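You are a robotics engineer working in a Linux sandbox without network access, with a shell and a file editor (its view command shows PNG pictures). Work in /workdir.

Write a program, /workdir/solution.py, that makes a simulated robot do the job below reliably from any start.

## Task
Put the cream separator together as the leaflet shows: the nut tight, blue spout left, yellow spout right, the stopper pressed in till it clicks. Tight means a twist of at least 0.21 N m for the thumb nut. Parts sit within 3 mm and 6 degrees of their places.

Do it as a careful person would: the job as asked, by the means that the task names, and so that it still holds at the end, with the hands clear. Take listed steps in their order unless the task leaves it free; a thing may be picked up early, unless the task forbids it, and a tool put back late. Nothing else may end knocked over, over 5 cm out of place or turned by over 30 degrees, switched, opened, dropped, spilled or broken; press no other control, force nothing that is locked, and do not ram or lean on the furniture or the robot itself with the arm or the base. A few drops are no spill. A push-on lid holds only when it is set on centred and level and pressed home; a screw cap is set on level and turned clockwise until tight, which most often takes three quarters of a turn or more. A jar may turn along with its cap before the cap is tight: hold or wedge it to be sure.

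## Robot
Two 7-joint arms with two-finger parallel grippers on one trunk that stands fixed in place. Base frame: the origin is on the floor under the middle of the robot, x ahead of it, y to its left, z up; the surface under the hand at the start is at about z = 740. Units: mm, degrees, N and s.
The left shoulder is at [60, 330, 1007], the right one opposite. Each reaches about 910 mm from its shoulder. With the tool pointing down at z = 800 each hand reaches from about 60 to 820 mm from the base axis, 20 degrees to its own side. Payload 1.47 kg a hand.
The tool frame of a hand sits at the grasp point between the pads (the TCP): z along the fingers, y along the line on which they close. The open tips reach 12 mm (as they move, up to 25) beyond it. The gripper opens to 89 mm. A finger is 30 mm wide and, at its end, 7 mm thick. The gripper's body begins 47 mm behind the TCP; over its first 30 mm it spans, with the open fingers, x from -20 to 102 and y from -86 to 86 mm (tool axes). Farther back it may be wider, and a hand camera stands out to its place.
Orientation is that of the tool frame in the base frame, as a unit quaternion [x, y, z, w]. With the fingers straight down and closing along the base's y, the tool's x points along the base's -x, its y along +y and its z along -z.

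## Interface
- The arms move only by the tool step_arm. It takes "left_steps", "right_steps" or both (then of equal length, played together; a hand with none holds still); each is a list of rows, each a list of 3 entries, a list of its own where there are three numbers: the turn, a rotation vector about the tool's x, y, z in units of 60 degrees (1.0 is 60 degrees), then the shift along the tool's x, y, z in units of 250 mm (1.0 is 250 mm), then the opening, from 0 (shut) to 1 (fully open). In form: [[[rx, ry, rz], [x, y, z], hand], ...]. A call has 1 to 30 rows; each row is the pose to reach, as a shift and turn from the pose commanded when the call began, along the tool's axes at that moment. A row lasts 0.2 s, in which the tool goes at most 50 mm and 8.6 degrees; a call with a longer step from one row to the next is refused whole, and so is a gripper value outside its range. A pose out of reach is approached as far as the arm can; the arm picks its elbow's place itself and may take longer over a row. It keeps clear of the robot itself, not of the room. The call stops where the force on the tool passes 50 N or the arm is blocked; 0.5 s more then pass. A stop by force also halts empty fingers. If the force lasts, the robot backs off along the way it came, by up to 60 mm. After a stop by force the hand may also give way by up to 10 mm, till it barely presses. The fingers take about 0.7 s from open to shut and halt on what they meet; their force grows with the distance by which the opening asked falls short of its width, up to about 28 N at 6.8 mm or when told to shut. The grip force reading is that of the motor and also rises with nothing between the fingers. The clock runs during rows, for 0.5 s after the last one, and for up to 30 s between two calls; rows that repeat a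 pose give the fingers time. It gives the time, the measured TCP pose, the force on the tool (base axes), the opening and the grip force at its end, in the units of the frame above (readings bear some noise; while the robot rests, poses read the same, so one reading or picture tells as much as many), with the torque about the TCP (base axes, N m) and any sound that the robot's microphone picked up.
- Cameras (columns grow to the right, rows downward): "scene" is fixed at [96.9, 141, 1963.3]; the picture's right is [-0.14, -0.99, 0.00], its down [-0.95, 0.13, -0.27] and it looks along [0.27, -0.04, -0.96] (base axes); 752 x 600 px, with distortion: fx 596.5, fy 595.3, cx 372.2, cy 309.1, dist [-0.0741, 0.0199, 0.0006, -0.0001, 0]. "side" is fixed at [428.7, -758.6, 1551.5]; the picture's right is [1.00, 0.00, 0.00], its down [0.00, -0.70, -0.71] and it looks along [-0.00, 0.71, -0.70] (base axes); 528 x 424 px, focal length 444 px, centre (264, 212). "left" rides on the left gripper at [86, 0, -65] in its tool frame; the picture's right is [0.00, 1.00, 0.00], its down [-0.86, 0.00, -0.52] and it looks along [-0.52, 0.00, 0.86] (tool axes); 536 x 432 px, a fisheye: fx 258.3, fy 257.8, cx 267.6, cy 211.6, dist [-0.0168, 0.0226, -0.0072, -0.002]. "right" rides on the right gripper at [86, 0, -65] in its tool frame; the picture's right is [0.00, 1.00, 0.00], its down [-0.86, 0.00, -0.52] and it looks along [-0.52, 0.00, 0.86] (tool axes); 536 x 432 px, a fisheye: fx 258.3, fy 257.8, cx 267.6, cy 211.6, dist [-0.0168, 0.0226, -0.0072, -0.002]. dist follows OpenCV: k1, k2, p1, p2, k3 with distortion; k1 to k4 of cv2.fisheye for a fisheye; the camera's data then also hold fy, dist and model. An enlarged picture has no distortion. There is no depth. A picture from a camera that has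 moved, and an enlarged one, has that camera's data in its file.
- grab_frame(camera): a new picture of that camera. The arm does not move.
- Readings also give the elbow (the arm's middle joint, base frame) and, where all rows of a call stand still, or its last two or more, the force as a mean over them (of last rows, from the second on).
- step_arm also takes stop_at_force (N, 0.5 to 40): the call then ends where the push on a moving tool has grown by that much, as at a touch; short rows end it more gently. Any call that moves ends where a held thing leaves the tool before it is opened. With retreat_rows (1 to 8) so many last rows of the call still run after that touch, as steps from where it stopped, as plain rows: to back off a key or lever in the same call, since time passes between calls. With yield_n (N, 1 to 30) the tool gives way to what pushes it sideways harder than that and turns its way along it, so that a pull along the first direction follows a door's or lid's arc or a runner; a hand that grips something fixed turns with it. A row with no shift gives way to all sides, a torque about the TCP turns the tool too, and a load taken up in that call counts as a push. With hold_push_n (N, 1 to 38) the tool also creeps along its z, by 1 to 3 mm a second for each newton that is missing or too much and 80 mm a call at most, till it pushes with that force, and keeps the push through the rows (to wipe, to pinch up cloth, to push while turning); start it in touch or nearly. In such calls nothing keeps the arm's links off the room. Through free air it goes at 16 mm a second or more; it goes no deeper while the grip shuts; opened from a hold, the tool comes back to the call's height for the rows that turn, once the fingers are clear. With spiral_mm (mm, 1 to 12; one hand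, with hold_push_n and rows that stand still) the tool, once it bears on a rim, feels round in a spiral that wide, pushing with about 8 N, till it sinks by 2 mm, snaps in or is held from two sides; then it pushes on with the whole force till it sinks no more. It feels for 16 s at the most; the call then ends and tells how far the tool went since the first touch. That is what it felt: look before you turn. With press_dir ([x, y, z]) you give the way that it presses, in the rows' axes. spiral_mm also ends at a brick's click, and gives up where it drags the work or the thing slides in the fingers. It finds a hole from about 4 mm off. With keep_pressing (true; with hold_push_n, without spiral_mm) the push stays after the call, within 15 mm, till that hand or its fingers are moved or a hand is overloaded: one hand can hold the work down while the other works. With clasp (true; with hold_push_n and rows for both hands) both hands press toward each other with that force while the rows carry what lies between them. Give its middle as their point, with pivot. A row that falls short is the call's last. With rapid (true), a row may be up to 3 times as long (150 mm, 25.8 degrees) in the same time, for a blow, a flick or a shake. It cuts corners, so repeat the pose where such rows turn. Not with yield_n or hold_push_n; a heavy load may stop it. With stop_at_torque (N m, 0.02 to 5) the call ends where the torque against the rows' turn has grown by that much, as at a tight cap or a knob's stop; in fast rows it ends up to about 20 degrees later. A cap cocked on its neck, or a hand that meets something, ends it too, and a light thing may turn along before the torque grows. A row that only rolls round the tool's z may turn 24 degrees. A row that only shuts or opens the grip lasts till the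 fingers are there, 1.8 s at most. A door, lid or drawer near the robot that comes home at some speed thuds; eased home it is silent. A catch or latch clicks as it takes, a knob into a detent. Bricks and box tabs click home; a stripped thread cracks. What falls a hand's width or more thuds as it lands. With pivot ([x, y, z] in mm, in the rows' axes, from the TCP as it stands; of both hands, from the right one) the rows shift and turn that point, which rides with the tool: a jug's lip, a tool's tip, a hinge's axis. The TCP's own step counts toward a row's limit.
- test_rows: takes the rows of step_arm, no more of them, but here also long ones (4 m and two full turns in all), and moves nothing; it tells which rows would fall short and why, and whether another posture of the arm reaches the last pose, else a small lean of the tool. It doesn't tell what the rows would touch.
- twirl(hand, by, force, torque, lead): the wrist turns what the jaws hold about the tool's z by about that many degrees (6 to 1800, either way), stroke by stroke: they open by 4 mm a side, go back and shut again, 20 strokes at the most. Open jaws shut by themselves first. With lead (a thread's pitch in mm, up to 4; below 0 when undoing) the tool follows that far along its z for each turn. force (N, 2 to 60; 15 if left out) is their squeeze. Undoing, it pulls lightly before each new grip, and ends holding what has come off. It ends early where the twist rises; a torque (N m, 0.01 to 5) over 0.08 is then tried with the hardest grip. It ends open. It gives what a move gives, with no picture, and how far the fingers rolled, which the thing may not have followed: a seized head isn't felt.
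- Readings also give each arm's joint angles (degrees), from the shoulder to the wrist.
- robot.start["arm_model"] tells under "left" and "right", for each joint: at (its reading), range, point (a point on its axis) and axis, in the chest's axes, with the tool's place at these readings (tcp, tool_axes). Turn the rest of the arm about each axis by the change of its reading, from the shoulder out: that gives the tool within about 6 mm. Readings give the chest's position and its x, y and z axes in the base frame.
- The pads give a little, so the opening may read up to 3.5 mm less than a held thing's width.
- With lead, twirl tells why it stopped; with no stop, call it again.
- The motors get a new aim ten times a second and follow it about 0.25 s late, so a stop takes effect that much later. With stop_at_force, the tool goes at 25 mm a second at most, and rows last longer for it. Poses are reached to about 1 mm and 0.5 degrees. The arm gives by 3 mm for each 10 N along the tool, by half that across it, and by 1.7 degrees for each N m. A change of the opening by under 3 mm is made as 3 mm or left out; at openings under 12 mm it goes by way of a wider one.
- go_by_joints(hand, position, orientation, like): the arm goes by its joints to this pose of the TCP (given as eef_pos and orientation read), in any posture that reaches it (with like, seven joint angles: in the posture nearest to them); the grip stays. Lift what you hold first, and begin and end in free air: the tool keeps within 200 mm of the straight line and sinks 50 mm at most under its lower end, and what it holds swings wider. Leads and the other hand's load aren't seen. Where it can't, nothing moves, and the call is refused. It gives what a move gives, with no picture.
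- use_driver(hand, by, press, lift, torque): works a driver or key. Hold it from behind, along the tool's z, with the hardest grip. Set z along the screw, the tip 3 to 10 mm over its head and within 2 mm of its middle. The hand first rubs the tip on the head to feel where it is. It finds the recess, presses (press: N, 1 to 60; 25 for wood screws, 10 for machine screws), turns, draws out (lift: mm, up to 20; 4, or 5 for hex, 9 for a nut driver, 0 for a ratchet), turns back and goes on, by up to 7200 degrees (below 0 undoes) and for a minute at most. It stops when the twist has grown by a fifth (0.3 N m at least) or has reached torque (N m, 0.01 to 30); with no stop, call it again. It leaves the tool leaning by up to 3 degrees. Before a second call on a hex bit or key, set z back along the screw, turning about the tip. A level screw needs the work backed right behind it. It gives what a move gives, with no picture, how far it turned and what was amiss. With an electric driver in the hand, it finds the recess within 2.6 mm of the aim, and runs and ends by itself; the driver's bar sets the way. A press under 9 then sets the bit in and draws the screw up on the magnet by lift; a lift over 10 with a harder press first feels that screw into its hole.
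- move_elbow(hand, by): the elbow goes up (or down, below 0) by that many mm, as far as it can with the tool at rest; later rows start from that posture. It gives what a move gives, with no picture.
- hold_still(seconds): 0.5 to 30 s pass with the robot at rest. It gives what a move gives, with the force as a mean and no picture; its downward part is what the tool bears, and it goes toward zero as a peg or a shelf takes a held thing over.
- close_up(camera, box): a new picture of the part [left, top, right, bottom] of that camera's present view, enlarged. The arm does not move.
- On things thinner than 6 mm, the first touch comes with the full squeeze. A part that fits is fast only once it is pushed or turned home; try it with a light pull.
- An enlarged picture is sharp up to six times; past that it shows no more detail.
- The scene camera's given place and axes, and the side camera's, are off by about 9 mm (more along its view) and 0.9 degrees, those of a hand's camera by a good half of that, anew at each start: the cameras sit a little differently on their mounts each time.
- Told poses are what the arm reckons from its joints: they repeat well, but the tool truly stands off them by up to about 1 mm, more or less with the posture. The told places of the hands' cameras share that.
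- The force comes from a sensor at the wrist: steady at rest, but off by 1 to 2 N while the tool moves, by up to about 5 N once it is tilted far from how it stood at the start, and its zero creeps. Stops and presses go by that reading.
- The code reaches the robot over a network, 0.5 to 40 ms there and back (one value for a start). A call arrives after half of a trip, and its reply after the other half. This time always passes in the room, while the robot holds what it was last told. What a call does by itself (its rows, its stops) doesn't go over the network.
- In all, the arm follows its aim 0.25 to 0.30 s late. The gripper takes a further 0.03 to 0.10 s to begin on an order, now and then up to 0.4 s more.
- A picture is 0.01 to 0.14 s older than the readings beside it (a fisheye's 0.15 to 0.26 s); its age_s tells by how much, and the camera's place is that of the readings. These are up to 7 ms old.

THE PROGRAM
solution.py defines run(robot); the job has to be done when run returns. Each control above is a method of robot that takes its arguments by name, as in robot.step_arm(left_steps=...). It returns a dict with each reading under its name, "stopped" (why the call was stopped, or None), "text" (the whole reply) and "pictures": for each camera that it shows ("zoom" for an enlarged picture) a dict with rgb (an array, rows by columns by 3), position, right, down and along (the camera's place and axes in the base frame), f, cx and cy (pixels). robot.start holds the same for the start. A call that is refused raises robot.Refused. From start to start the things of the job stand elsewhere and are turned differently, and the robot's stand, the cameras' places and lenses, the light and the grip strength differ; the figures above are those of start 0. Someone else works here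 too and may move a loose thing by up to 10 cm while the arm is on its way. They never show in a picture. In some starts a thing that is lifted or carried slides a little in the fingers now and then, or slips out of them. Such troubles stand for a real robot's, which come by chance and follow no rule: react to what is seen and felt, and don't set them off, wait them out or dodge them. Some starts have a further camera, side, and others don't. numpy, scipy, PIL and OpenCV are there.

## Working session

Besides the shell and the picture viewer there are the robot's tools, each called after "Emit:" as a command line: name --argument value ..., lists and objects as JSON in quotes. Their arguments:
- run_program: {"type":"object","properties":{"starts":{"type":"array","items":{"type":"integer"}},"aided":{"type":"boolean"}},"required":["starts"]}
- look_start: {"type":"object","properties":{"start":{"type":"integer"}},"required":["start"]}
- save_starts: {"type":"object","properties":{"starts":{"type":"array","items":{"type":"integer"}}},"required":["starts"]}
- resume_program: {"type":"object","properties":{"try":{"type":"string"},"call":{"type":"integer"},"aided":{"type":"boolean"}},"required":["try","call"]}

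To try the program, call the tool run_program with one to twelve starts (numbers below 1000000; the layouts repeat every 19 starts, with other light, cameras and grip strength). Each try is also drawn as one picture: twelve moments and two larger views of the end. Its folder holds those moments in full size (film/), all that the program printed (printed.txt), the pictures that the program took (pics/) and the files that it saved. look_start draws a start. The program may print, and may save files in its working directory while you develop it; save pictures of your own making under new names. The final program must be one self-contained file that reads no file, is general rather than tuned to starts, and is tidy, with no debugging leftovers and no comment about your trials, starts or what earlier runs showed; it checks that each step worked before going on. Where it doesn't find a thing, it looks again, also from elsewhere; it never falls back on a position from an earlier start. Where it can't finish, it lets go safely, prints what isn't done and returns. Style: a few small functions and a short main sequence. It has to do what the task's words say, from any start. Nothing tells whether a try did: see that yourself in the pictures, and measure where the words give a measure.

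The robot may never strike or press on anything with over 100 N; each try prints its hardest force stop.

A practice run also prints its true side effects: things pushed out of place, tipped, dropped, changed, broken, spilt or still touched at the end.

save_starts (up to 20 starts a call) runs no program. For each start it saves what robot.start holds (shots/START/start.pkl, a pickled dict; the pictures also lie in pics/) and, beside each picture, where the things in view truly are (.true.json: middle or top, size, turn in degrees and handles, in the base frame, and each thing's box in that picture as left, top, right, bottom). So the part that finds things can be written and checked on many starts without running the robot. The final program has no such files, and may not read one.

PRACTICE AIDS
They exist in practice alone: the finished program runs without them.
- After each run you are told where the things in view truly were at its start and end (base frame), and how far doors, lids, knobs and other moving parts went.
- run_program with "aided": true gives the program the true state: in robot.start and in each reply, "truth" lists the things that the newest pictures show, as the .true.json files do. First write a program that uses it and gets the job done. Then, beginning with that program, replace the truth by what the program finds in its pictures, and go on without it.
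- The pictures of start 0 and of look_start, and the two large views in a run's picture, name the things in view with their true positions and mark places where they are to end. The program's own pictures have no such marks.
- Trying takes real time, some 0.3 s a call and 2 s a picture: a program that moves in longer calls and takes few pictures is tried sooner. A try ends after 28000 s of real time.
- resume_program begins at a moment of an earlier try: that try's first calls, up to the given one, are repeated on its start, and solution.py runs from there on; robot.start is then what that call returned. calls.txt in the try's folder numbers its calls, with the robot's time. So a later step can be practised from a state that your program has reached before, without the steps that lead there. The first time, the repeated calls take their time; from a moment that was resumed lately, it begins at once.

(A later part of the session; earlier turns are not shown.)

```bash
cd /workdir && cat src/40_find.py src/50_arm.py
```

```text
# ---------------------------------------------------------- finding things

SURE = 12.0  # the evidence from which a thing counts as seen


@dataclass(eq=False)
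class Thing:
    shape: Shape
    pose: np.ndarray
    score: float
    name: str = ""

    @property
    def middle(self):
        return moved(self.pose, (0, 0, self.shape.height / 2))

    @property
    def lying(self):
        return lean(self.pose) > 55

    @property
    def evidence(self):
        """The score, weighted so that long outlines count for more than short ones."""
        return self.score * np.sqrt(self.shape.length)

    @property
    def skin(self):
        return moved(self.pose, self.shape.skin)


def summits(votes, count, floor):
    """The (column, row) of the highest local maxima."""
    rows, columns = np.nonzero((votes >= cv2.dilate(votes, np.ones((15, 15)))) & (votes > floor))
    return np.c_[columns, rows][np.argsort(-votes[rows, columns])[:count]]


def find_resting(shape, pictures, count, turned=0.0, attitude=np.eye(4)):
    """The likeliest places of a shape that rests on the table in about this attitude."""
    rims, rest, guesses = Shape(shape.section), shape.resting(attitude), []
    for picture in pictures:
        v, u = np.mgrid[:picture.rgb.shape[0]:2, :picture.rgb.shape[1]:2]
        votes, tiles = np.zeros(u.shape, np.float32), u // 110 * 10 + v // 110
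        poses = np.tile(rest, (*u.shape, 1, 1))
        poses[..., :2, 3] += picture.points(np.c_[u.ravel(), v.ravel()])[:, :2].reshape(*u.shape, 2)
        for tile in (tiles == number for number in np.unique(tiles)):
            edges = rims.edges(moved(np.linalg.inv(poses[tile].mean(axis=0)), picture.pose[:3, 3]))
            edges = edges[::1 + len(edges) // 150]
            votes[tile] = picture.agreement(edges, poses[tile], 1).mean(axis=1)
        for column, row in summits(votes, count, 0.13):
            if all(apart(poses[row, column], other) > 3 for other in guesses):
                guesses.append(poses[row, column])
    return [Thing(shape, *fit(shape, pictures, guess, (5, 5, 0, 0, 0, turned),
                              tries=1200 if turned else 150)) for guess in guesses]


def find_tipped(shape, pictures):
    """The likeliest poses of a part that leans on something or has tipped over."""
    leaning = [turn(z=yaw) @ turn(y=tilt) for tilt in (16, 38) for yaw in range(0, 360, 30)]
    return [thing for attitude in leaning + shape.tipped
            for thing in find_resting(shape, pictures, 2, 18, attitude)]


def study(thing, pictures):
    """Finds out from close pictures how a thing rests, which may be otherwise than it seemed."""
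    shape, middle = thing.shape, shift(*thing.middle)
    thing.pose, thing.score = refit(shape, pictures, thing.pose, (5, 5, 0, 0, 0, 6 * thing.lying),
                                    (10, 10, 16, 22, 22, 10 * thing.lying), middle)
    bar = 1.12 * thing.score
    for attitude in shape.tipped:
        guess = shape.resting(middle @ attitude)
        pose, score = fit(shape, pictures, guess, (9, 9, 0, 0, 0, 18), middle, 600)
        if score > bar:
            thing.pose, thing.score, bar = pose, score, score
    find_tube(thing, pictures)


def refind(thing, pictures, within):
    """The thing as the pictures show it, so near to where it stood or lay."""
    spread = within, within, 0, 0, 0, 8 * thing.lying
    return Thing(thing.shape, *fit(thing.shape, pictures, thing.pose, spread, shift(*thing.middle)))


def find_stopper(pictures):
    """The likeliest poses of the stopper, lying or standing, with its knob on a dark spot."""
    found = []
    for picture in pictures:
        scale = picture.lens[0, 0] / (picture.pose[2, 3] - TABLE)
        dark, guesses = picture.paint("black"), []
        for spot in summits(blur(dark, 5 * scale) - blur(dark, 14 * scale), 8, 0.2):
            for height, poses in ((82.5, [np.eye(4)]),
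                                  (11, [turn(z=yaw) @ turn(y=88) for yaw in range(0, 360, 30)])):
                knob = shift(*picture.points([spot], TABLE + height)[0])
                guesses += [fit(STOPPER, [picture], knob @ pose @ shift(z=-72), (4, 4, 0, 0, 0, 18),
                                knob, 400) for pose in poses]
        for pose, _ in sorted(guesses, key=lambda guess: -guess[1])[:2]:
            found.append(refind(Thing(STOPPER, pose, 0), pictures, 5))
    return sorted(found, key=lambda thing: -thing.score)[:1]


def tint(pictures, points):
    """How much bluer (above 0) or yellower than the table the points look from most above."""
    values = np.zeros(len(points))
    for picture in sorted(pictures, key=lambda p: -apart(p.pose, shift(*points.mean(axis=0)))):
        values = np.where(picture.shows(points), sample(picture.tint(), picture.pixels(points))[0],
                          values)
    return values


def find_tube(thing, pictures):
    """Turns a spout's pose so that x runs along its tube; tells whether that has its colour."""
    if thing.shape not in (BLUE, YELLOW):
        return True
    fan = np.vstack([circle(r, thing.shape.height - 18 - 0.15 * r, 360) for r in range(70, 116, 5)])
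    colour = tint(pictures, moved(thing.pose, fan[:, :3])) * (1 if thing.shape is BLUE else -1)
    around = ramp(colour, 0.45, 0.75).reshape(-1, 360).mean(axis=0)
    yaw = np.argmax(sum(np.roll(around, k) * (10 - abs(k)) for k in range(-9, 10)))
    thing.pose = thing.pose @ turn(z=yaw * (around[yaw] > 0.25))
    return around[yaw] > 0.4


def find_leaflet(pictures, base):
    """The pose of the middle of the leaflet's front edge, which stands behind the base."""
    def border(inset):
        return np.vstack([line((0.45 * inset, -210, inset), (0.45 * inset, 210, inset), 4)]
                         + [line((0, y, 0), (54, y, 120), 4) for y in (inset - 210, 210 - inset)])

    inner, outer = (np.vstack([border(side * inset)[:, :3] for inset in (3, 7, 15, 40)])
                    for side in (1, -1))
    papers = [(picture, picture.paint("white") - 0.5) for picture in pictures]

    def score(poses, _):
        return sum(sample(paper, p.pixels(inner, poses)).mean(axis=1)
                   - sample(paper, p.pixels(outer, poses)).mean(axis=1) for p, paper in papers)

    return search(score, base @ shift(300, 250), (130, 250, 0, 0, 0, 25), tries=4000)[0]


NAMES = {FOOT: "bowl foot", RING: "rubber ring", CONE: "steel cone", HOOD: "bowl hood",
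         NUT: "thumb nut", BLUE: "blue spout", YELLOW: "yellow spout", CHAMBER: "float chamber",
         FLOAT: "milk float", TANK: "milk tank", STOPPER: "tank stopper", BLOCK: "tap block"}


def identify(thing, pictures):
    """Names a thing, by its colour where the shape does not tell."""
    thing.name = NAMES[thing.shape]
    thing.score *= find_tube(thing, pictures)
    if thing.shape is CONE:
        skirt = moved(thing.pose, circle(17, 5.5, 40)[:, :3])
        if np.median(tint(pictures, skirt)) < -0.2:
            thing.name = "brass cone"


def find_things(pictures, shapes):
    """All loose things of these shapes in the pictures."""
    found = find_stopper(pictures) if STOPPER in shapes else []
    for shape in (shape for shape in shapes if shape is not STOPPER):
        found += find_resting(shape, pictures, 8 if shape in (CONE, BLOCK) else 4,
                              45 * (shape is BLOCK))
    for thing in found:
        if thing.evidence > SURE:
            identify(thing, pictures)
    return distinct(found)


def distinct(found):
    """The well-founded finds, the best first; where two claim one place, the better one wins."""
    things = []
    for thing in sorted(found, key=lambda thing: -thing.evidence):
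        if thing.evidence > SURE and not any(overlap(thing, other) for other in things):
            things.append(thing)
    return things


def overlap(one, other, share=0.9):
    gap = np.linalg.norm((one.middle - other.middle)[:2])
    return gap < share * (one.shape.radius + other.shape.radius)


# -------------------------------------------------------------------- arms

def raised(pose, height):
    """The pose, lifted to a height unless it is above that already."""
    return shift(z=max(0.0, height - pose[2, 3])) @ pose


class Arm:
    def __init__(self, robot, side):
        self.robot, self.side = robot, side
        self.sign = 1 if side == "left" else -1
        self.shoulder = np.array([60.0, 330.0 * self.sign, 1007.0])
        self.home = shift(400, self.shoulder[1], HIGH) @ downward(0)
        self.load = None  # the thing in the fingers
        self.grasp = None  # the hand's pose in that thing's frame
        self.taken_at = None  # the hand's pose for putting that thing back
        self.heard_snap = False
        self.read(robot.hold_still(seconds=0.5))
        self.opening = self.width
        self.lens = robot.grab_frame(camera=side)["pictures"][side]
        self.mount = np.linalg.inv(self.pose) @ camera_pose(self.lens)
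        self.mount_error = np.eye(4)
        self.wood = None  # the blueness of the table in this hand's camera
        self.base = None  # the separator's base as this arm measures it

    def read(self, reply):
        self.pose = shift(*reply[self.side + "_eef_pos"])
        self.pose[:3, :3] = Rotation.from_quat(reply[self.side + "_orientation"]).as_matrix()
        self.width = reply[self.side + "_width"]
        self.joints = reply[self.side + "_joint angles"]
        self.heard_snap |= "snap" in str(reply.get("heard"))
        if self.load:
            self.load.pose = self.pose @ np.linalg.inv(self.grasp)
            if "left the tool" in str(reply["stopped"]) or self.width < 1:
                self.load.pose[2, 3], self.load = TABLE, None
                raise Trouble("it slipped out of the fingers")
        return reply["stopped"]

    def bearing(self, pose):
        """The direction in which the arm points at this pose."""
        return heading(moved(pose, (0, 0, -247)) - self.shoulder)

    def twist(self, pose):
        """About how far the last joint is from its middle at this pose."""
        return wrap(heading((turn(*-slant(pose)) @ pose)[:3, 0]) - self.bearing(pose))

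    def wrist(self, pose):
        inward = moved(np.linalg.inv(pose), self.shoulder)[:2]
        return moved(pose, (*76 * inward / np.linalg.norm(inward), -247))

    def span(self, pose):
        return np.linalg.norm(self.wrist(pose) - self.shoulder)

    def forearm(self, pose):
        """Points along the forearm, which rises toward the elbow unless the arm is stretched."""
        elbow = (self.wrist(pose) + self.shoulder + (0, 0, max(0, 630 - self.span(pose)))) / 2
        return np.linspace(self.wrist(pose), elbow, 10)

    def strain(self, pose):
        """A cost that grows as the arm is stretched, folded or twisted toward its limits."""
        return (np.interp(self.span(pose), (130, 190, 260, 600, 635, 650), (60, 8, 0, 0, 4, 100))
                + np.interp(apart(pose, shift(*self.shoulder)), (150, 170, 200), (100, 10, 0))
                + np.interp(abs(self.twist(pose)), (0, 110, 150, 175), (0, 1, 6, 100)))

    def lifted(self, pose, height):
        """The pose at a height, leant toward the shoulder as far as the arm's reach demands."""
        if pose[2, 3] >= height:
            return pose
        across = np.cross(pose[:3, 3] - self.shoulder, (0, 0, 1))
        leant = [shift(*pose[:2, 3], height) @ turn(*angle * across / np.linalg.norm(across))
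                 @ shift(*-pose[:3, 3]) @ pose for angle in range(0, 41, 2)]
        return min(leant, key=lambda option: max(635, self.span(option)))

    def path(self, start, goal, stride=40.0, swing=7.5):
        """Poses on a straight line to the goal, turning the way that the wrist allows."""
        wrist = self.sign * self.joints[6] if start is self.pose else 0.0
        yaw = wrist + wrap(self.twist(start) - wrist) + self.bearing(start)
        spin = self.twist(goal) + self.bearing(goal) - yaw
        way, tip = goal[:3, 3] - start[:3, 3], slant(goal) - slant(start)
        count = 1 + int(max(np.linalg.norm(way) / stride, (np.linalg.norm(tip) + abs(spin)) / swing))
        return [shift(*start[:3, 3] + s * way) @ turn(*slant(start) + s * tip)
                @ downward(yaw + s * spin) for s in np.arange(1, count + 1) / count]

    def rows(self, poses):
        steps = [between(self.pose, pose) for pose in poses]
        for before, step in zip(steps, steps[1:]):
            if np.linalg.norm(step[3:] - before[3:]) > 180:  # goes on past half a turn
                step[3:] *= 1 - 360 / np.linalg.norm(step[3:])
        return {self.side + "_steps": [[(s[3:] / 60).tolist(), (s[:3] / 250).tolist(),
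                                        min(1.0, self.opening / 89)] for s in steps]}

    def play(self, poses, **options):
        return self.read(self.robot.step_arm(**self.rows(poses), **options))

    def reaches(self, *stations):
        """Whether the arm can go through all these poses in turn."""
        poses = [pose for start, goal in zip((self.pose, *stations), stations)
                 for pose in self.path(start, goal, 300, 60)]
        try:
            return "fall short" not in self.robot.test_rows(**self.rows(poses))["text"]
        except self.robot.Refused:
            return False

    def move(self, goal, stride=40.0):
        """Goes through free air to a pose."""
        for _ in range(6):
            stopped = self.play(self.path(self.pose, goal, stride)[:22])
            if np.abs(between(self.pose, goal)).max() < 2:
                return
            if stopped:
                raise Trouble(stopped)
        raise Trouble(f"the {self.side} arm fell short of a pose")

    def rise(self, height):
        if self.pose[2, 3] < height - 3:
            self.move(self.lifted(self.pose, height), 20)

    def travel(self, goal, height):
        """Goes up to a height, across, and down to the goal."""
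        self.rise(height)
        self.move(self.lifted(goal, height))
        if goal[2, 3] < height:
            self.move(goal, 25)

    def feel(self, goal, force):
        """Goes slowly to a pose until something resists; gives the distance left."""
        self.play(self.path(self.pose, goal, 10), stop_at_force=force)
        return np.linalg.norm(goal[:3, 3] - self.pose[:3, 3])

    def push(self, force, rows, **options):
        """Presses straight down for so many rows."""
        self.play([self.pose] * rows, hold_push_n=force, press_dir=(-self.pose[2, :3]).tolist(),
                  **options)

    def jaws(self, opening):
        self.opening, self.load = opening, None
        self.play([self.pose])

    def seize(self, thing, width):
        """Shuts the fingers on a thing of about this width."""
        self.grasp, self.taken_at = np.linalg.inv(thing.pose) @ self.pose, self.pose
        self.jaws(0)
        if not max(1, width - 4) < self.width < width + 3:
            raise Trouble(f"the fingers shut to {self.width} mm and not to {width} mm")
        self.load = thing

    def above(self, point, twist=0.0):
        """The pose with the fingers straight down at a point."""
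        return shift(*point) @ downward(heading(point - self.shoulder) + twist)

    def over(self, x, y, height, twist=0.0):
        """The pose that puts the camera over a point, with a free view straight down."""
        hand = downward(heading((x, y, 0) - self.shoulder) + twist, 16)
        return shift(*(x, y) - (hand @ self.mount)[:2, 3], height) @ hand

    def snap(self, point, radius):
        """An enlarged picture of the surroundings of a point."""
        self.read(self.robot.hold_still(seconds=0.5))
        ray = moved(np.linalg.inv(self.pose @ self.mount @ self.mount_error), point)
        aside, size = np.hypot(*ray[:2]) + 1e-6, np.array(self.lens["rgb"].shape[1::-1])
        middle = ray[:2] / aside * np.arctan2(aside, ray[2]) * self.lens["f"]
        half = int(np.clip(self.lens["f"] * np.arctan(radius / np.linalg.norm(ray)), 45, 200))
        u, v = np.clip(middle + (self.lens["cx"], self.lens["cy"]), half, size - 1 - half)
        frame = [int(u) - half, int(v) - half, int(u) + half, int(v) + half]
        return Picture(self.robot.close_up(camera=self.side, box=frame)["pictures"]["zoom"], self)

    def portrait(self, shape, pose):
        """A close picture of a thing that is expected at this pose."""
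        half = shape.height / 2
        return self.snap(moved(pose, (0, 0, half)), max(shape.radius, half) + 35)
```

```bash
cd /workdir && cat src/60_bench.py src/70_plan.py
```

```text
# --------------------------------------------------------------- the bench

class Bench:
    """Both arms, and what they have seen of the table."""

    def __init__(self, robot):
        self.arms = Arm(robot, "left"), Arm(robot, "right")
        self.active = self.base = self.leaflet = None
        self.loose, self.built = [], []
        self.centre, self.first_views = None, []  # of the overviews

    @property
    def top(self):
        """The height of the separator as it stands now."""
        standing = set(self.built + self.loose) - {arm.load for arm in self.arms}
        return max([TABLE + BASE.height] + [thing.skin[:, 2].max() for thing in standing])

    @property
    def clear(self):
        """The height at which an empty hand passes over the separator."""
        return self.top + 65

    def other(self, arm):
        return self.arms[arm is self.arms[0]]

    def nearest(self, *poses):
        return min(self.arms, key=lambda arm: max(apart(shift(*arm.shoulder), p) for p in poses))

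    def park(self, arm):
        if np.abs(between(arm.pose, arm.home)).max() > 10:
            arm.travel(arm.home, self.clear)

    def use(self, arm):
        """Gets the other arm out of this one's way."""
        self.park(self.other(arm))
        self.active = arm
        return arm

    def first_reachable(self, options, stations):
        """The cheapest of the (cost, arm, ...) options whose stations the arm can go through."""
        for cost, arm, *choice in sorted(options, key=lambda option: option[0])[:60]:
            if cost < 100 and self.use(arm).reaches(*stations(*choice)):
                return (arm, *choice)
        raise Trouble("no hand can get there")

    def hover(self, arm, x, y, height, twist=0.0):
        """Brings a camera over a point, or as near to that as its arm gets with ease."""
        outward = (np.array([x, y]) - arm.shoulder[:2]) / apart(shift(x, y), shift(*arm.shoulder))
        poses = {d: arm.over(*(x, y) + d * outward, height, twist) for d in range(-300, 261, 20)}
        options = [(arm.strain(pose) + abs(d) / 20, arm, pose) for d, pose in poses.items()]
        _, pose = self.first_reachable(options, lambda pose: [pose])
        arm.opening = 89
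        arm.travel(pose, self.clear)
        return arm

    def view(self, arm, x, y, height, twist=0.0):
        return self.hover(arm, x, y, height, twist).snap((x, y, TABLE), 0.54 * (height + 87 - TABLE))

    def overview(self, arm):
        """Pictures of this arm's side of the table."""
        return [self.view(arm, *self.centre + (x, y * arm.sign), HIGH, twist * arm.sign)
                for x, y, twist in ((-80, 160, -70), (160, 160, 10), (160, 400, 0), (-80, 400, 70))]

    def find_base(self):
        for arm, x, y in product(self.arms, (480, 620, 340), (30, 250)):
            found = find_resting(BASE, [self.view(arm, x, y * arm.sign, HIGH, -50 * arm.sign)], 5, 30)
            if any(thing.score > 0.4 for thing in found):
                return max(found, key=lambda thing: thing.score).pose
        raise Trouble("the separator's base is nowhere to be seen")

    def survey(self, _):
        """Finds the base, calibrates both cameras on the table's grain and maps the table."""
        self.base = self.find_base()
        self.centre, self.first_views = self.base[:2, 3], []
        for arm in self.arms:
            arm.home[1, 3] = arm.sign * max(330, arm.sign * self.base[1, 3] + 370)
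        for arm in self.arms:
            wide = self.overview(arm)
            close = [self.view(arm, *self.base[:2, 3] + (0, 0.5 * twist), self.clear - 15, twist)
                     for twist in (100 * arm.sign, 0, -100 * arm.sign)]
            calibrate(arm, wide + close)
            arm.base, score = fit(BASE, close, self.base, (20, 20, 0, 0, 0, 3), tries=4000)
            if score < 0.4:
                raise Trouble(f"the {arm.side} camera's views of the base do not agree")
            self.first_views += wide
        self.base = self.arms[0].base
        self.leaflet = find_leaflet(self.first_views, self.base)
        self.note(self.first_views)
        dbg('survey', self)  # DEV

    def on_free_table(self, thing):
        x, y, _ = moved(np.linalg.inv(self.leaflet), thing.middle)
        return not (x > 0 and abs(y) < 215) and apart(thing.pose, self.base) > 60

    def enter(self, things, share=0.9):
        """Puts things on the map, in place of whatever was thought to be there."""
        self.loose = things + [old for old in self.loose
                               if not any(overlap(old, new, share) for new in things)]

    def note(self, pictures, wanted=None):
        """Brings the map up to date with these pictures; gives the wanted things in them."""
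        used = [thing.shape for thing in self.built]
        shapes = [shape for shape in NAMES if used.count(shape) < (4 if shape is CONE else 1)]
        seen = list(filter(self.on_free_table, find_things(pictures, shapes)))
        self.enter(seen)
        return [thing for thing in seen if thing.name == wanted]

    def finds(self, part):
        """What looks like a part: where it was last seen, then anywhere, then in any attitude."""
        known, wide = [thing for thing in self.loose if thing.name == part.name], []
        if known:
            last = max(known, key=lambda thing: thing.evidence)
            self.loose.remove(last)
            arm = self.nearest(last.pose, self.base)
            for dx, dy, twist in ((0, 0, 0), (60, -80, -50), (-60, 80, 50)):
                picture = self.view(arm, *last.middle[:2] + (dx, dy), self.clear + 15, twist)
                yield from self.note([picture], part.name)
        for arm in self.arms:
            wide += self.overview(arm)
            yield from self.note(wide[-4:], part.name)
        for picture, earlier in zip(wide, self.first_views):
            picture.keep_changes(earlier)
        yield from distinct(filter(self.on_free_table, find_tipped(part.shape, wide)))[:3]

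    def confirm(self, thing):
        """Looks at a find from two sides, which shows how it rests and whether it is real."""
        arm, middle = self.nearest(thing.pose, self.base), shift(*thing.middle)
        sides = moved(middle @ turn(z=heading((middle - self.base)[:2, 3])), [(0, -80, 0), (0, 80, 0)])
        before = thing.pose  # DEV
        study(thing, [self.hover(arm, x, y, self.clear + 15).portrait(thing.shape, thing.pose)
                      for x, y, _ in sides])
        dbg('confirm', thing, before, middle)  # DEV
        return thing.evidence > SURE - 2 and thing.score > 0.33

    def locate(self, part):
        for thing in self.finds(part):
            if self.confirm(thing):
                thing.name = part.name
                self.enter([thing], 0.55)
                return thing
            self.loose = [other for other in self.loose if other is not thing]
        raise Trouble("it is nowhere to be seen")

    def obstacles(self, but, *further):
        clouds = [thing.skin for thing in [*self.loose, *self.built, *further] if thing is not but]
        tube = [but.skin[np.hypot(*but.shape.skin[:, :2].T) > but.shape.radius + 0.5]]
        return cKDTree(np.vstack(clouds + tube + [moved(self.base, BASE.skin),
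                                                  moved(self.leaflet, LEAFLET)]))

    def open_spot(self, arm, thing):
        """A point of the table beside the separator where this arm has room for a thing."""
        obstacles = self.obstacles(thing)
        spots = np.array(list(product((380, 440, 500), self.base[1, 3] + (-260, 260), [TABLE])))
        return min(spots, key=lambda spot: arm.strain(arm.above(spot + (0, 0, 250)))
                   + abs(spot[1]) / 10 - min(120, obstacles.query(spot)[0]))


# ---------------------------------------------------------- choosing grips

@dataclass
class Grip:
    """How a part is held."""
    width: float  # of the part between the fingers
    height: float  # of the finger tips over the part's underside
    slack: float  # how much lower a tilted finger's corner may reach
    wall: float = 0.0  # the radius of the wall that is pinched, or 0 to grip across the axis
    tilts: tuple = (0, 8, -8, 15, -15, 22, -22)

    def hand(self, yaw, tilt, side=1):
        """The hand's pose in the part's frame."""
        height = self.height + max(0.0, 15 * abs(np.sin(np.radians(tilt))) - self.slack)
        ahead = 15 * np.cos(np.radians(tilt)) if tilt > 25 else 0.0  # pinch with one corner
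        return (turn(z=yaw) @ shift(ahead, side * self.wall, height) @ downward(0, tilt)
                @ shift(z=-finger_length(self.width)))


GRIPS = {FOOT: Grip(48.6, 12, 1), RING: Grip(4.5, 1.8, 0, 26.5, (35,)), CONE: Grip(21, 11.5, 6),
         HOOD: Grip(58, 14, 9), NUT: Grip(30, 3, 1), FLOAT: Grip(14, 13.7, 0.5),
         BLUE: Grip(9, 34, 9, 50), YELLOW: Grip(9, 31, 9, 50), CHAMBER: Grip(9, 25, 9, 50),
         TANK: Grip(4.5, 58, 9, 69), STOPPER: Grip(22, 65, 9)}
SHAFT, KNOB = [(33, 7), (38, 7), (43, 7)], [(72, 22), (79, 22)]  # from the stopper's tip, width
PLAY = 14.0  # how much wider than a part the fingers open
HEADROOM = 30.0  # how far over the separator a part is carried


def crowding(obstacles, opening):
    """A function that gives a cost for how near the hand comes to anything at a pose."""
    half, tip = opening / 2, finger_length(max(0, opening - PLAY))
    finger = np.vstack([box((-15, half, tip - 17), (15, half + 7, tip), 4),
                        box((-15, half, -15), (15, half + 11, tip - 17), 6),
                        box((-18, half, -47), (18, half + 22, -15), 9)])
    body = np.vstack([box((-22, -70, -80), (22, 70, -47), 12),
                      box((22, -20, -90), (104, 20, -47), 12),
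                      *[circle(50, z, 20)[:, :3] for z in range(-320, -79, 16)]])
    points = np.vstack([finger, finger * (1, -1, 1), body])
    margin = np.r_[np.zeros(2 * len(finger)), np.full(len(body), 8)]

    def cost(pose):
        hand = moved(pose, points)
        gap = (obstacles.query(hand, distance_upper_bound=30)[0] - margin).min()
        gap = min(gap, hand[margin > 0, 2].min() - TABLE - 8)
        outboard = np.abs(hand[:, 1]).max() - max(abs(pose[1, 3]) + 75, 480)
        return np.interp(gap, (1, 3.5, 6, 10, 20), (100, 30, 8, 2, 0)) + max(0, outboard) / 4

    return cost


def awkwardness(arm, obstacles, low, high):
    """A cost for the arm's going down from one pose to another among these obstacles."""
    gap = obstacles.query(arm.forearm(low), distance_upper_bound=110)[0].min()
    return max(arm.strain(low), arm.strain(high)) + np.interp(gap, (60, 75, 110), (100, 15, 0))


def choose_grip(bench, thing, seat):
    """An arm, its pose in the part's frame, and how the part is turned on its seat."""
    grip, obstacles, options = GRIPS[thing.shape], bench.obstacles(thing), []
    crowded = crowding(obstacles, grip.width + PLAY)
    yaws = np.arange(0, 360, 15)
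    lifts = [raised(pose, bench.top + HEADROOM) for pose in (thing.pose, seat)]
    for tilt, side in product(grip.tilts, (1, -1) if grip.wall else (1,)):
        hands = [grip.hand(yaw, tilt, side) for yaw in yaws]
        cramped = [np.array([crowded(pose @ hand) for hand in hands])
                   for pose in (thing.pose, shift(z=15) @ seat)]
        for arm in bench.arms:
            take, put = (np.array([awkwardness(arm, obstacles, low @ hand, high @ hand)
                                   for hand in hands]) for low, high in zip((thing.pose, seat), lifts))
            take += cramped[0] + abs(tilt) / 4 + 2 * (arm is not bench.nearest(thing.pose, seat))
            put += (cramped[1] - cramped[1].min()) / 4
            for k, hand in enumerate(hands):
                m = k if thing.shape in (BLUE, YELLOW) else put.argmin()
                options.append((take[k] + put[m], arm, hand, turn(z=yaws[m] - yaws[k])))
    return bench.first_reachable(options, lambda hand, spin: [
        pose @ hand for pose in (lifts[0], thing.pose, lifts[0], lifts[1] @ spin, seat @ spin)])


def pinch(point, yaw, tilt, width):
    """The pose for taking a point just over the table between the finger tips."""
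    angle = np.radians(tilt)
    lowest = TABLE + 1.5 + 15 * abs(np.sin(angle)) + 6 * np.cos(angle)
    return raised(shift(*point), lowest) @ downward(yaw, tilt) @ shift(z=6 - finger_length(width))


def choose_turn(bench, thing):
    """An arm, and its poses before and after giving a tipped part a quarter turn back."""
    shape, obstacles, options = thing.shape, bench.obstacles(thing), []
    width, (radii, heights) = 2 * shape.radius, shape.section.T
    waist = moved(thing.pose, (0, 0, heights[radii > shape.radius - 0.5].mean()))
    crowded = crowding(obstacles, width + PLAY)
    yaws = range(0, 360, 30) if lean(thing.pose) > 165 else [heading(thing.pose[:3, 2])]
    for arm, yaw, (about, before, after), twist in product(
            bench.arms, yaws, ((0, -30, 60), (180, 60, -30)), (-60, 60)):
        spot = bench.open_spot(arm, thing)
        hands = (pinch(waist, yaw + about, before, width),
                 pinch(spot, heading(spot - arm.shoulder) + twist, after, width))
        options.append((sum(crowded(hand) + awkwardness(arm, obstacles, hand, raised(hand, bench.clear))
                            for hand in hands) + before / 10, arm, *hands))
    return bench.first_reachable(options, lambda take, put: [
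        raised(hand, height) for hand in (take, put) for height in (bench.clear, 0, bench.clear)])


def lying_grips(bench, stopper, obstacles, holds):
    """The (cost, arm, pose, width) of each way to take the lying stopper."""
    to_tip = heading(-stopper.pose[:3, 2])
    for arm, (along, width), about, tilt in product(bench.arms, holds, (0, 180), GRIPS[STOPPER].tilts):
        x, y, z = moved(stopper.pose, (0, 0, along))
        z = max(z - 6, TABLE + 2 + 15 * abs(np.sin(np.radians(tilt))))
        hand = shift(x, y, z) @ downward(to_tip + about, tilt) @ shift(z=-finger_length(width))
        cost = (crowding(obstacles, width + PLAY)(hand) + abs(tilt) / 4 + (along - 33) / 5
                + awkwardness(arm, obstacles, hand, raised(hand, TABLE + 100)))
        yield cost, arm, hand, width


def choose_lying_grip(bench, stopper, holds):
    """An arm, its pose in the frame of the lying stopper, and the width that it grips."""
    options = lying_grips(bench, stopper, bench.obstacles(stopper), holds)
    arm, hand, width = bench.first_reachable(options, lambda hand, _: [raised(hand, TABLE + 100), hand])
    dbg('plan', arm, hand)  # DEV
    return arm, np.linalg.inv(stopper.pose) @ hand, width
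```

```bash
cd /workdir && cat src/80_job.py src/hook.py; cat dev/tip.py dev/drop.py dev/h.sh dev/ed.py
```

```text
# ----------------------------------------------------------------- the job

@dataclass
class Part:
    name: str
    shape: Shape
    seat: float  # the height of its underside over the table, once it is in place
    yaw: float = 0.0
    short: float = 0.0  # how far over its seat the hand leaves it

    def place(self, base):
        return base @ shift(z=self.seat) @ turn(z=self.yaw)


TANK_STOPPER = Part("tank stopper", STOPPER, 187)


def pick(bench, thing, arm, hand, width):
    """Takes a last look at a thing from just above, and grips it."""
    arm.opening = width + PLAY
    above = shift(z=45) @ thing.pose if thing.lying else thing.pose @ shift(z=45)
    arm.travel(raised(above @ hand, TABLE + 100), bench.clear)
    seen = refind(thing, [arm.portrait(thing.shape, thing.pose)], 8)
    dbg('hover', seen, thing.pose)  # DEV
    if seen.evidence < SURE - 2:
        raise Trouble("it is no longer where it was")
    thing.pose = seen.pose
    if arm.feel(thing.pose @ hand, 4) > 2.5:
        raise Trouble("the fingers met something on their way down")
    arm.seize(thing, width)


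def look_in_hand(arm):
    """Finds out how the hand holds its load, which may have slid or sagged."""
    shape, pose, tips = arm.load.shape, arm.load.pose, arm.pose @ shift(z=18)
    sag = 9 if GRIPS[shape].wall else 3
    seen = Thing(shape, *refit(shape, [arm.portrait(shape, pose)], pose, (3, 3, 0.7, 0, 0, 0),
                               (9, 3, 8, sag, 18, 0), tips))
    dbg('held', seen, pose, tips, w=arm.width)  # DEV
    if seen.evidence > SURE - 3:
        arm.grasp = np.linalg.inv(seen.pose) @ arm.pose
    elif arm.width > 10 or shape is not STOPPER:  # fingers on the stopper's shaft may hide its knob
        raise Trouble("it is not seen in the fingers")


def lower(bench, arm, part, place):
    """Brings the held part level over its place and lets it down until it bears."""
    above = raised(place, bench.top + HEADROOM)
    arm.travel(above @ arm.grasp, (above @ arm.grasp)[2, 3])
    for _ in range(3):
        for _ in range(3):
            look_in_hand(arm)
            steady = np.abs(between(arm.pose, above @ arm.grasp)).max() < 3
            arm.move(shift(z=(8 - HEADROOM) * steady) @ above @ arm.grasp, 15)
            if steady:
                break
        goal = raised(shift(z=part.short - 1) @ place @ arm.grasp, TABLE + BASE.height - 44)
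        left = arm.feel(goal, 5)
        dbg('lower', arm.pose[:3, 3] - goal[:3, 3])  # DEV
        if part.shape is NUT or (left > 3.5 and part.shape is not RING):
            arm.push(8, 3, spiral_mm=3)
            left = arm.feel(goal, 7)
            dbg('spiral', arm.pose[:3, 3] - goal[:3, 3])  # DEV
        if left < 3.5 + 2 * (part.shape is RING):
            return
        arm.move(above @ arm.grasp, 15)
    raise Trouble("it does not go down onto its seat")


def let_go(bench, arm):
    arm.jaws(min(89, max(13, arm.width + 9)))
    arm.rise(bench.clear)


def hand_over(bench, giver, seat):
    """Passes the stopper to the other hand, which takes its knob from behind."""
    taker, stopper = bench.other(giver), giver.load
    spot = shift(*bench.open_spot(giver, stopper))
    azimuth, above = heading(seat[:3, 3] - taker.shoulder), raised(seat, bench.top + HEADROOM)
    tilt = min((0, 15), key=lambda t: taker.strain(above @ GRIPS[STOPPER].hand(azimuth, t)) + t / 3)
    offered = spot @ shift(z=260) @ turn(z=90 * giver.sign) @ turn(y=-45) @ shift(z=-34)
    giver.grasp = turn(z=180 - heading(giver.grasp[:3, 2])) @ giver.grasp
    side = 180 * (giver.grasp[2, 0] > 0)  # keeps the two cameras apart
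    giver.travel(offered @ giver.grasp, bench.clear + 50)
    look_in_hand(giver)
    giver.move(offered @ giver.grasp)
    knob = shift(*(taker.base - giver.base)[:3, 3]) @ offered @ GRIPS[STOPPER].hand(side, tilt)
    taker.opening = 50
    taker.travel(knob @ shift(z=-45), bench.clear + 50)
    try:
        if taker.feel(knob, 5) > 4:
            raise Trouble("the other hand met something on its way to the knob")
        taker.seize(stopper, GRIPS[STOPPER].width)
        taker.grasp = turn(z=azimuth - side) @ taker.grasp
        taker.taken_at = spot @ taker.grasp
        giver.jaws(35)
    finally:
        free = giver if taker.load else taker
        free.opening = 35
        free.move(free.pose @ shift(z=-70), 15)
        free.rise(bench.clear + 50)
    return bench.use(taker)


def inspect(bench, part, thing):
    """Whether a thing on the separator sits in its place; looks from more sides where in doubt."""
    arm, shape, pictures = bench.use(bench.active), part.shape, []
    place, limits = part.place(arm.base), np.array((2.5, 2.5, 3, 4.5)) * (4 if shape is RING else 1)
    height, arm.opening = max(bench.clear, place[2, 3] + shape.height + 65), 89
    for twist in (0, 80, -80):
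        arm.travel(arm.lifted(arm.above(place[:3, 3], twist), height), height)
        pictures.append(arm.portrait(shape, place))
        thing.pose, thing.score = refit(shape, pictures, place, (3, 3, 0.5, 0, 0, 0),
                                        (8, 8, 10, 14, 14, 0))
        tube_seen = find_tube(thing, pictures)
        dbg('inspect', thing, place)  # DEV
        _, _, high, _, _, turned = between(place, thing.pose)
        thing.score *= high > -6  # what lies so much lower is the cone beneath
        misses = apart(thing.pose, place), high, lean(thing.pose), abs(turned)
        if thing.evidence > SURE - 2 and tube_seen and all(misses < limits):
            return True
    return False


def carry(bench, part, thing):
    """Takes a thing from where it is to its seat."""
    if thing.lying:
        pick(bench, thing, *choose_lying_grip(bench, thing, SHAFT))
        arm, spin = hand_over(bench, bench.active, part.place(bench.base)), np.eye(4)
    else:
        arm, hand, spin = choose_grip(bench, thing, part.place(bench.base))
        dbg('plan', arm, thing.pose @ hand, part.place(bench.base) @ spin @ hand)  # DEV
        pick(bench, thing, arm, hand, GRIPS[part.shape].width)
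    place = part.place(arm.base) @ spin
    if part.shape is STOPPER:  # aims between the tank's hole and the true middle
        place[:2, 3] = (place + bench.built[-1].pose)[:2, 3] / 2
    lower(bench, arm, part, place)
    let_go(bench, arm)


def turn_back(bench, thing):
    """Sets a small part that has tipped over down on open table, a quarter turn further up."""
    arm, take, put = choose_turn(bench, thing)
    dbg('turn', arm.side, *[x for p in (take, put) for x in (p[:3, 3], round(arm.twist(p)), round(lean(p)))])  # DEV
    pick(bench, thing, arm, np.linalg.inv(thing.pose) @ take, 2 * thing.shape.radius)
    arm.taken_at = thing.shape.resting(put @ np.linalg.inv(arm.grasp)) @ arm.grasp
    set_down(bench, arm)


def nudge_back(bench, thing):
    """Pushes the rim of a pan that lies on its side until it settles on its underside."""
    arm, yaw = bench.use(bench.nearest(thing.pose)), heading(thing.pose[:3, 2])
    rim = (shift(*moved(thing.pose, (0, 0, thing.shape.height))) @ turn(z=yaw)
           @ shift(z=thing.shape.radius + 12))
    hand = min((downward(90), downward(-90)), key=lambda hand: arm.strain(rim @ hand))
    arm.opening = 0
    arm.travel(rim @ shift(20) @ hand, bench.clear)
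    arm.feel(rim @ shift(-55) @ hand, 8)
    dbg('nudge', arm.side, between(rim @ hand, arm.pose))  # DEV
    arm.rise(bench.clear)


def stand_up(bench, part):
    """Finds a part, and gets it onto its underside if it has tipped over."""
    for _ in range(4):
        thing = bench.locate(part)
        if not thing.lying:
            return thing
        (nudge_back if GRIPS[part.shape].wall else turn_back)(bench, thing)
    raise Trouble("it does not stand up")


def put_on(bench, part):
    """Puts a part in its place, from the table or from where it sits askew."""
    thing = next((thing for thing in bench.loose
                  if thing.name == part.name and apart(thing.pose, bench.base) < 30), None)
    if not (thing and inspect(bench, part, thing)):
        if not (thing and thing.evidence > SURE):
            bench.loose = [other for other in bench.loose if other is not thing]
            thing = (free_stopper if part.shape is STOPPER else stand_up)(bench, part)
        carry(bench, part, thing)
        if not inspect(bench, part, thing):
            raise Trouble("it does not sit in its place")
    bench.loose.remove(thing)
    bench.built.append(thing)


def tighten(bench, part):
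    """Screws down the nut that stands on the spindle's thread."""
    arm, nut = bench.use(bench.nearest(bench.base)), bench.built[-1]
    hand = arm.above(np.r_[arm.base[:2, 3], (nut.pose @ GRIPS[NUT].hand(0, 0))[2, 3]])
    arm.opening = GRIPS[NUT].width + PLAY
    arm.travel(shift(z=20) @ hand, bench.clear)
    arm.feel(hand, 4)
    for _ in range(7):
        stopped = arm.read(arm.robot.twirl(hand=arm.side, by=1800, force=15, torque=0.3, lead=1.5))
        dbg('twirl', arm.pose[:3, 3] - arm.base[:3, 3], stopped)  # DEV
        if stopped:
            break
    let_go(bench, arm)
    if not (inspect(bench, part, nut) and "torque asked" in str(stopped)):
        raise Trouble("it is not tight on the hood")


def free_stopper(bench, part):
    """Finds the stopper; lays it on open table if its shaft is hard to get at with this part on."""
    stopper = bench.locate(TANK_STOPPER)
    obstacles = bench.obstacles(stopper, Thing(part.shape, part.place(bench.base), 0))
    dbg('cost', min(cost for cost, *_ in lying_grips(bench, stopper, obstacles, SHAFT)))  # DEV
    if not stopper.lying or any(cost < 25 for cost, *_ in lying_grips(bench, stopper, obstacles, SHAFT)):
        return stopper
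    pick(bench, stopper, *choose_lying_grip(bench, stopper, SHAFT + KNOB))
    arm = bench.active
    x, y, _ = bench.open_spot(arm, stopper)
    arm.taken_at = (shift(x, y, arm.pose[2, 3] + TABLE - stopper.skin[:, 2].min())
                    @ turn(z=-heading(arm.pose[:3, 0])) @ shift(*-arm.pose[:3, 3]) @ arm.pose)
    set_down(bench, arm)
    return bench.locate(TANK_STOPPER)


def press_home(bench, part):
    """Presses the stopper's knob with the shut fingers until it clicks."""
    arm, stopper = bench.use(bench.nearest(bench.base)), bench.built[-1]
    hand = arm.above(np.r_[stopper.pose[:2, 3], TABLE + part.seat + STOPPER.height + finger_length(0)])
    arm.opening = 0
    arm.travel(shift(z=12) @ hand, bench.clear)
    arm.feel(shift(z=-4) @ hand, 5)
    for force in (15, 26, 38):
        if not any(arm.heard_snap for arm in bench.arms):
            arm.push(force, 10)
            dbg('press', force, arm.pose[:3, 3] - hand[:3, 3], arm.heard_snap)  # DEV
    if not any(arm.heard_snap for arm in bench.arms):
        arm.feel(shift(z=-13) @ hand, 40)
        dbg('press more', arm.pose[:3, 3] - hand[:3, 3], arm.heard_snap)  # DEV
    arm.rise(bench.clear)
    if not any(arm.heard_snap for arm in bench.arms):
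        raise Trouble("it does not click")
    if not inspect(bench, part, stopper):
        raise Trouble("it does not sit in its place")


def set_down(bench, arm):
    """Puts the hand's load, if any, back on the table, and lifts the hand clear."""
    if arm.load:
        height = max(bench.clear, (raised(arm.load.pose, bench.top + HEADROOM) @ arm.grasp)[2, 3])
        bench.use(arm).travel(shift(z=25) @ arm.taken_at, height)
        arm.feel(arm.taken_at, 4)
    let_go(bench, arm)


def persist(bench, action, part):
    """Carries out an action, beginning anew where it goes wrong; tells whether it got done."""
    dbg('step', part, bench, action.__name__)  # DEV
    for _ in range(8):
        try:
            action(bench, part)
            return True
        except (Trouble, bench.arms[0].robot.Refused) as trouble:
            print(f"{action.__name__} ({part.name}): {trouble}")
        for arm in sorted(bench.arms, key=lambda arm: bool(arm.load)):
            with suppress(Trouble, arm.robot.Refused):
                set_down(bench, arm)
    return False


JOB = [(Bench.survey, Part("base", BASE, 0)),
       (put_on, Part("bowl foot", FOOT, 54, short=8)),
       (put_on, Part("rubber ring", RING, 64, short=13)),
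       *[(put_on, Part("steel cone", CONE, seat)) for seat in (75.5, 84.5, 93.5)],
       (put_on, Part("brass cone", CONE, 102.3)),
       (put_on, Part("bowl hood", HOOD, 72.5)),
       (put_on, Part("thumb nut", NUT, 137.5)),
       (tighten, Part("thumb nut", NUT, 128.5)),
       (put_on, Part("blue spout", BLUE, 50.3, yaw=90)),
       (put_on, Part("yellow spout", YELLOW, 95, yaw=-90)),
       (put_on, Part("float chamber", CHAMBER, 137)),
       (put_on, Part("milk float", FLOAT, 149)),
       (free_stopper, Part("milk tank", TANK, 173.3)),
       (put_on, Part("milk tank", TANK, 173.3)),
       (put_on, TANK_STOPPER),
       (press_home, Part("tank stopper", STOPPER, 186.5))]


def run(robot):
    bench, left = Bench(robot), list(JOB)
    while left and persist(bench, *left[0]):
        left.pop(0)
    for arm in bench.arms:
        with suppress(Trouble, robot.Refused):
            bench.park(arm)
    print("Not done: " + ", ".join(f"{action.__name__} ({part.name})" for action, part in left)
          if left else "The separator is put together.")

# ---- dev hook
import pickle as _pk, time as _time, sys as _sys, traceback as _tb, builtins as _b
_LOG=[]; _OUT=[]; _SUM=[]; _S={}
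def _f(a,n=1): return '['+' '.join(f'{x:.{n}f}' for x in np.ravel(a))+']'
def print(*a):
    s=' '.join(map(str,a)); _OUT.append('!! '+s+f' (call {SPY.n}, pic {len(_LOG)-1})'); _SUM.append(s[7:45]); _S['slip']='slipped' in s
def _true(th):
    n=NAMES[th.shape].split()[-1] if th.shape is CONE else NAMES[th.shape]
    c=moved(th.pose,(32.2*(th.shape in(BLUE,YELLOW)),0,th.shape.height/2))
    T=[t for t in SPY.truth or [] if n in t['name']]
    if not T: return ''
    t=min(T,key=lambda t:np.linalg.norm(t['centre']-c)); return f" err{_f(c-t['centre'])} lean{lean(th.pose):.0f}/{t['tilt']}"
def dbg(tag,*a,**k):
    if tag=='step': _S['b']=a[1]; _S['part']=a[0].name; s=f'== {a[2]} {a[0].name} call {SPY.n} t {SPY.last["time_s"]:.0f} cpu {_time.process_time():.0f}'
    elif tag=='survey':
        b=a[0]; _S['b']=b; s='survey '+' '.join(_f(x.base[:2,3])+f'{heading(x.base[:3,0]):.1f}' for x in b.arms)+f' leaf{_f(b.leaflet[:2,3],0)} '+' '.join(f'{t.name[:2]}{t.name[-3:]}{t.evidence:.0f}' for t in b.loose)
    elif tag=='plan': s=f' plan {a[0].side} '+' '.join(f'tw{a[0].twist(p):.0f} tilt{np.degrees(np.arcsin(p[2,0])):.0f} {_f(p[:3,3],0)}' for p in a[1:])
    elif a and isinstance(a[0],Thing):
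        piv=a[2] if len(a)>2 else shift(*a[1][:3,3]); d=between(piv,a[0].pose@np.linalg.inv(a[1])@piv)
        s=f' {tag} p{len(_LOG)-1} ev{a[0].evidence:.0f} d{_f(d)}'+_true(a[0])
        _LOG[-1].setdefault('fits',[]).append((NAMES[a[0].shape],a[0].pose,a[1])); _LOG[-1]['tag']=tag+' '+NAMES[a[0].shape]
    else: s=f' {tag} '+' '.join(_f(x) if isinstance(x,np.ndarray) else str(x)[:60] for x in a)
    _OUT.append(s+''.join(f' {x}{y}' for x,y in k.items()))
class _Spy:
    def __init__(s,r): s._r=r; s.start=r.start; s.Refused=r.Refused; s.last=r.start; s.n=0; s.truth=None; s.elbow=0; s.low=2000
    def __getattr__(s,k):
        f=getattr(s._r,k)
        def g(**kw):
            s.n+=1
            r=f(**kw)
            if 'left_eef_pos' in r: s.last=r; s.elbow=max(s.elbow*(s.n>12),r['left_elbow'][1]); s.low=min(s.low,r['left_elbow'][2],r['right_elbow'][2])
            if k=='step_arm' and 'short' in r['text']: _OUT.append(f'  call {s.n} short: '+r['text'][:200].replace('\n',' '))
            if k=='test_rows' and 'short' in r['text']: _OUT.append('  test: '+r['text'][:150])
            if r.get('heard') or (r['stopped'] and 'as was asked' not in r['stopped'] and k!='twirl'): _OUT.append(f'  call {s.n}: {r.get("heard")} {str(r["stopped"])[:110]}')
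            if k=='close_up':
                p=dict(r['pictures']['zoom']); p['rgb']=cv2.imencode('.png',p['rgb'][...,::-1])[1]
                arm=_sys._getframe(1).f_locals['self']; s.truth=r.get('truth')
                if _S.pop('slip',0): _OUT.append('  lies '+' '.join(f"{t['centre']} t{t['tilt']}" for t in s.truth or [] if t['name']==_S['part']))
                _LOG.append(dict(tag=_sys._getframe(2).f_code.co_name,call=s.n,side=kw['camera'],pic=p,truth=r.get('truth'),cal=dict(mount_error=arm.mount_error,wood=arm.wood,base=arm.base),mount=arm.mount,rd={a:b for a,b in s.last.items() if a.startswith(kw['camera'])}))
            return r
        return g
_run=run
def run(robot):
    global SPY
    SPY=_Spy(robot); t=_time.time()
    try: _run(SPY)
    except Exception: _OUT.append(_tb.format_exc()); _SUM.append('CRASH '+_tb.format_exc()[-300:])
    finally:
        _pk.dump(_LOG,open('log.pkl','wb')); open('dbg.txt','w').write('\n'.join(_OUT)+'\n')
        b=_S.get('b'); _b.print(' | '.join(_SUM),'| base',b and b.base is not None and _f(b.base[:2,3],0),'elbow',round(SPY.elbow),round(SPY.low),'real',round(_time.time()-t))

# ---- dev harness: tips parts over, then recovers them
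def run(robot):
    bench = Bench(robot); bench.survey(0); rnd=np.random.default_rng(int(bench.arms[0].lens['rgb'].sum()))
    parts={p.name:p for a,p in JOB if a is put_on}
    for name in ['steel cone','milk float','thumb nut','bowl foot','bowl hood']:
        part=parts[name]; dbg('step', part, bench, 'tip')
        try:
            thing = next(t for t in bench.loose if t.name==part.name)
            arm, hand, spin = choose_grip(bench, thing, part.place(bench.base))
            pick(bench, thing, arm, hand, GRIPS[part.shape].width)
            spot=bench.open_spot(arm,thing); rel=np.degrees(np.arcsin(hand[2,0])); pan=GRIPS[part.shape].wall>0
            opts=[(0,arm,shift(*spot+(0,0,part.shape.radius+8 if pan else 85))@downward(heading(spot-arm.shoulder)+tw,min(90,rel+(84 if pan else 100)))) for spot in [spot+(dx,dy,0) for dx in (0,60,120) for dy in(-60,0,60,120)] if bench.obstacles(thing).query(spot)[0]>45 for tw in rnd.permutation([-90,-60,-30,30,60,90])]
            obs=bench.obstacles(thing); cr=crowding(obs,30); opts=[(cr(o[2])+min(50,awkwardness(arm,obs,o[2],o[2]))+rnd.uniform(0,20),*o[1:]) for o in opts]
            _,goal=bench.first_reachable(opts,lambda p:[raised(arm.pose,950),raised(p,950),p])
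            spot=goal[:3,3]; arm.travel(shift(z=15)@goal,950); arm.feel(goal,5); arm.jaws(min(89,arm.width+25)); arm.move(arm.pose@shift(z=-35),15); arm.rise(950); robot.hold_still(seconds=2)
            arm.opening=89; bench.view(arm,*spot[:2],HIGH)
            dbg('TIPPED',*[(t['centre'],t['tilt']) for t in robot.truth if t['name']==name])
            t=stand_up(bench,part)
            dbg('END',*[(t['centre'],t['tilt']) for t in robot.truth if t['name']==name])
        except (Trouble,StopIteration) as e:
            print('       '+str(e)); arm=bench.active
            with suppress(Trouble): set_down(bench,arm)

# ---- dev harness: lets parts fall to see how they come to rest
def run(robot):
    bench = Bench(robot); bench.survey(0); rnd=np.random.default_rng(int(abs(bench.arms[0].lens['f'])*1000))
    for action, part in JOB:
        if action is not put_on or part.shape in (STOPPER, RING): continue
        dbg('step', part, bench, 'drop')
        try:
            thing = next(t for t in bench.loose if t.name==part.name)
            arm, hand, spin = choose_grip(bench, thing, part.place(bench.base))
            pick(bench, thing, arm, hand, GRIPS[part.shape].width)
            T0=[t for t in robot.truth if t['name']==part.name]; p0=thing.middle
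            goal=raised(part.place(arm.base) @ spin, bench.top + HEADROOM) @ arm.grasp; up=arm.lifted(arm.pose,goal[2,3])
            k=int(rnd.integers(4,12)); poses=arm.path(arm.pose,up,20)
            if k>=len(poses): arm.move(up,20); k-=len(poses)-1; poses=arm.path(arm.pose,goal)
            rows=arm.rows((poses+[poses[-1]]*9)[:k+2]); R=rows[arm.side+'_steps']
            for r in R[max(0,k-2):]: r[2]=(max(13,arm.width+5))/89
            at=(poses+[poses[-1]]*9)[k]@np.linalg.inv(arm.grasp); arm.load=None; arm.read(robot.step_arm(**rows)); robot.hold_still(seconds=2); bench.loose.remove(thing)
            arm.opening=89; bench.view(arm,*at[:2,3],HIGH)
            T=[t for t in robot.truth if t['name']==part.name]
            t=min(T,key=lambda t:np.hypot(*(t['centre'][:2]-at[:2,3]))) if T else None
            dbg('DROP',part.name,'from',p0.round(),'at',at[:3,3].round()-(0,0,740),'to',t and t['centre'],'tilt',t and t['tilt'])
        except Trouble as e:
            print('       '+str(e)); arm=bench.active
            with suppress(Trouble): set_down(bench,arm)
grep -hv 'fingers \[\|^survey\| plan\| hover.*lean0/0' /workdir/runs/$1*/dbg.txt | sed 's/-0\.0\b/0/g; s/\.0\b//g; s/ t [0-9]* cpu.*//' | cut -c1-150 | uniq -w 12 | head -130
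def sub(f,a,b):
    f='/workdir/src/'+f; s=open(f).read(); assert s.count(a)==1,(f,a,s.count(a)); open(f,'w').write(s.replace(a,b))
def cut(f,a,z,b):
    "replace from a up to (not including) z"
    f='/workdir/src/'+f; s=open(f).read(); assert s.count(a)==1,(f,a,s.count(a)); i=s.index(a); j=s.index(z,i+1) if z else len(s); open(f,'w').write(s[:i]+b+s[j:])
```

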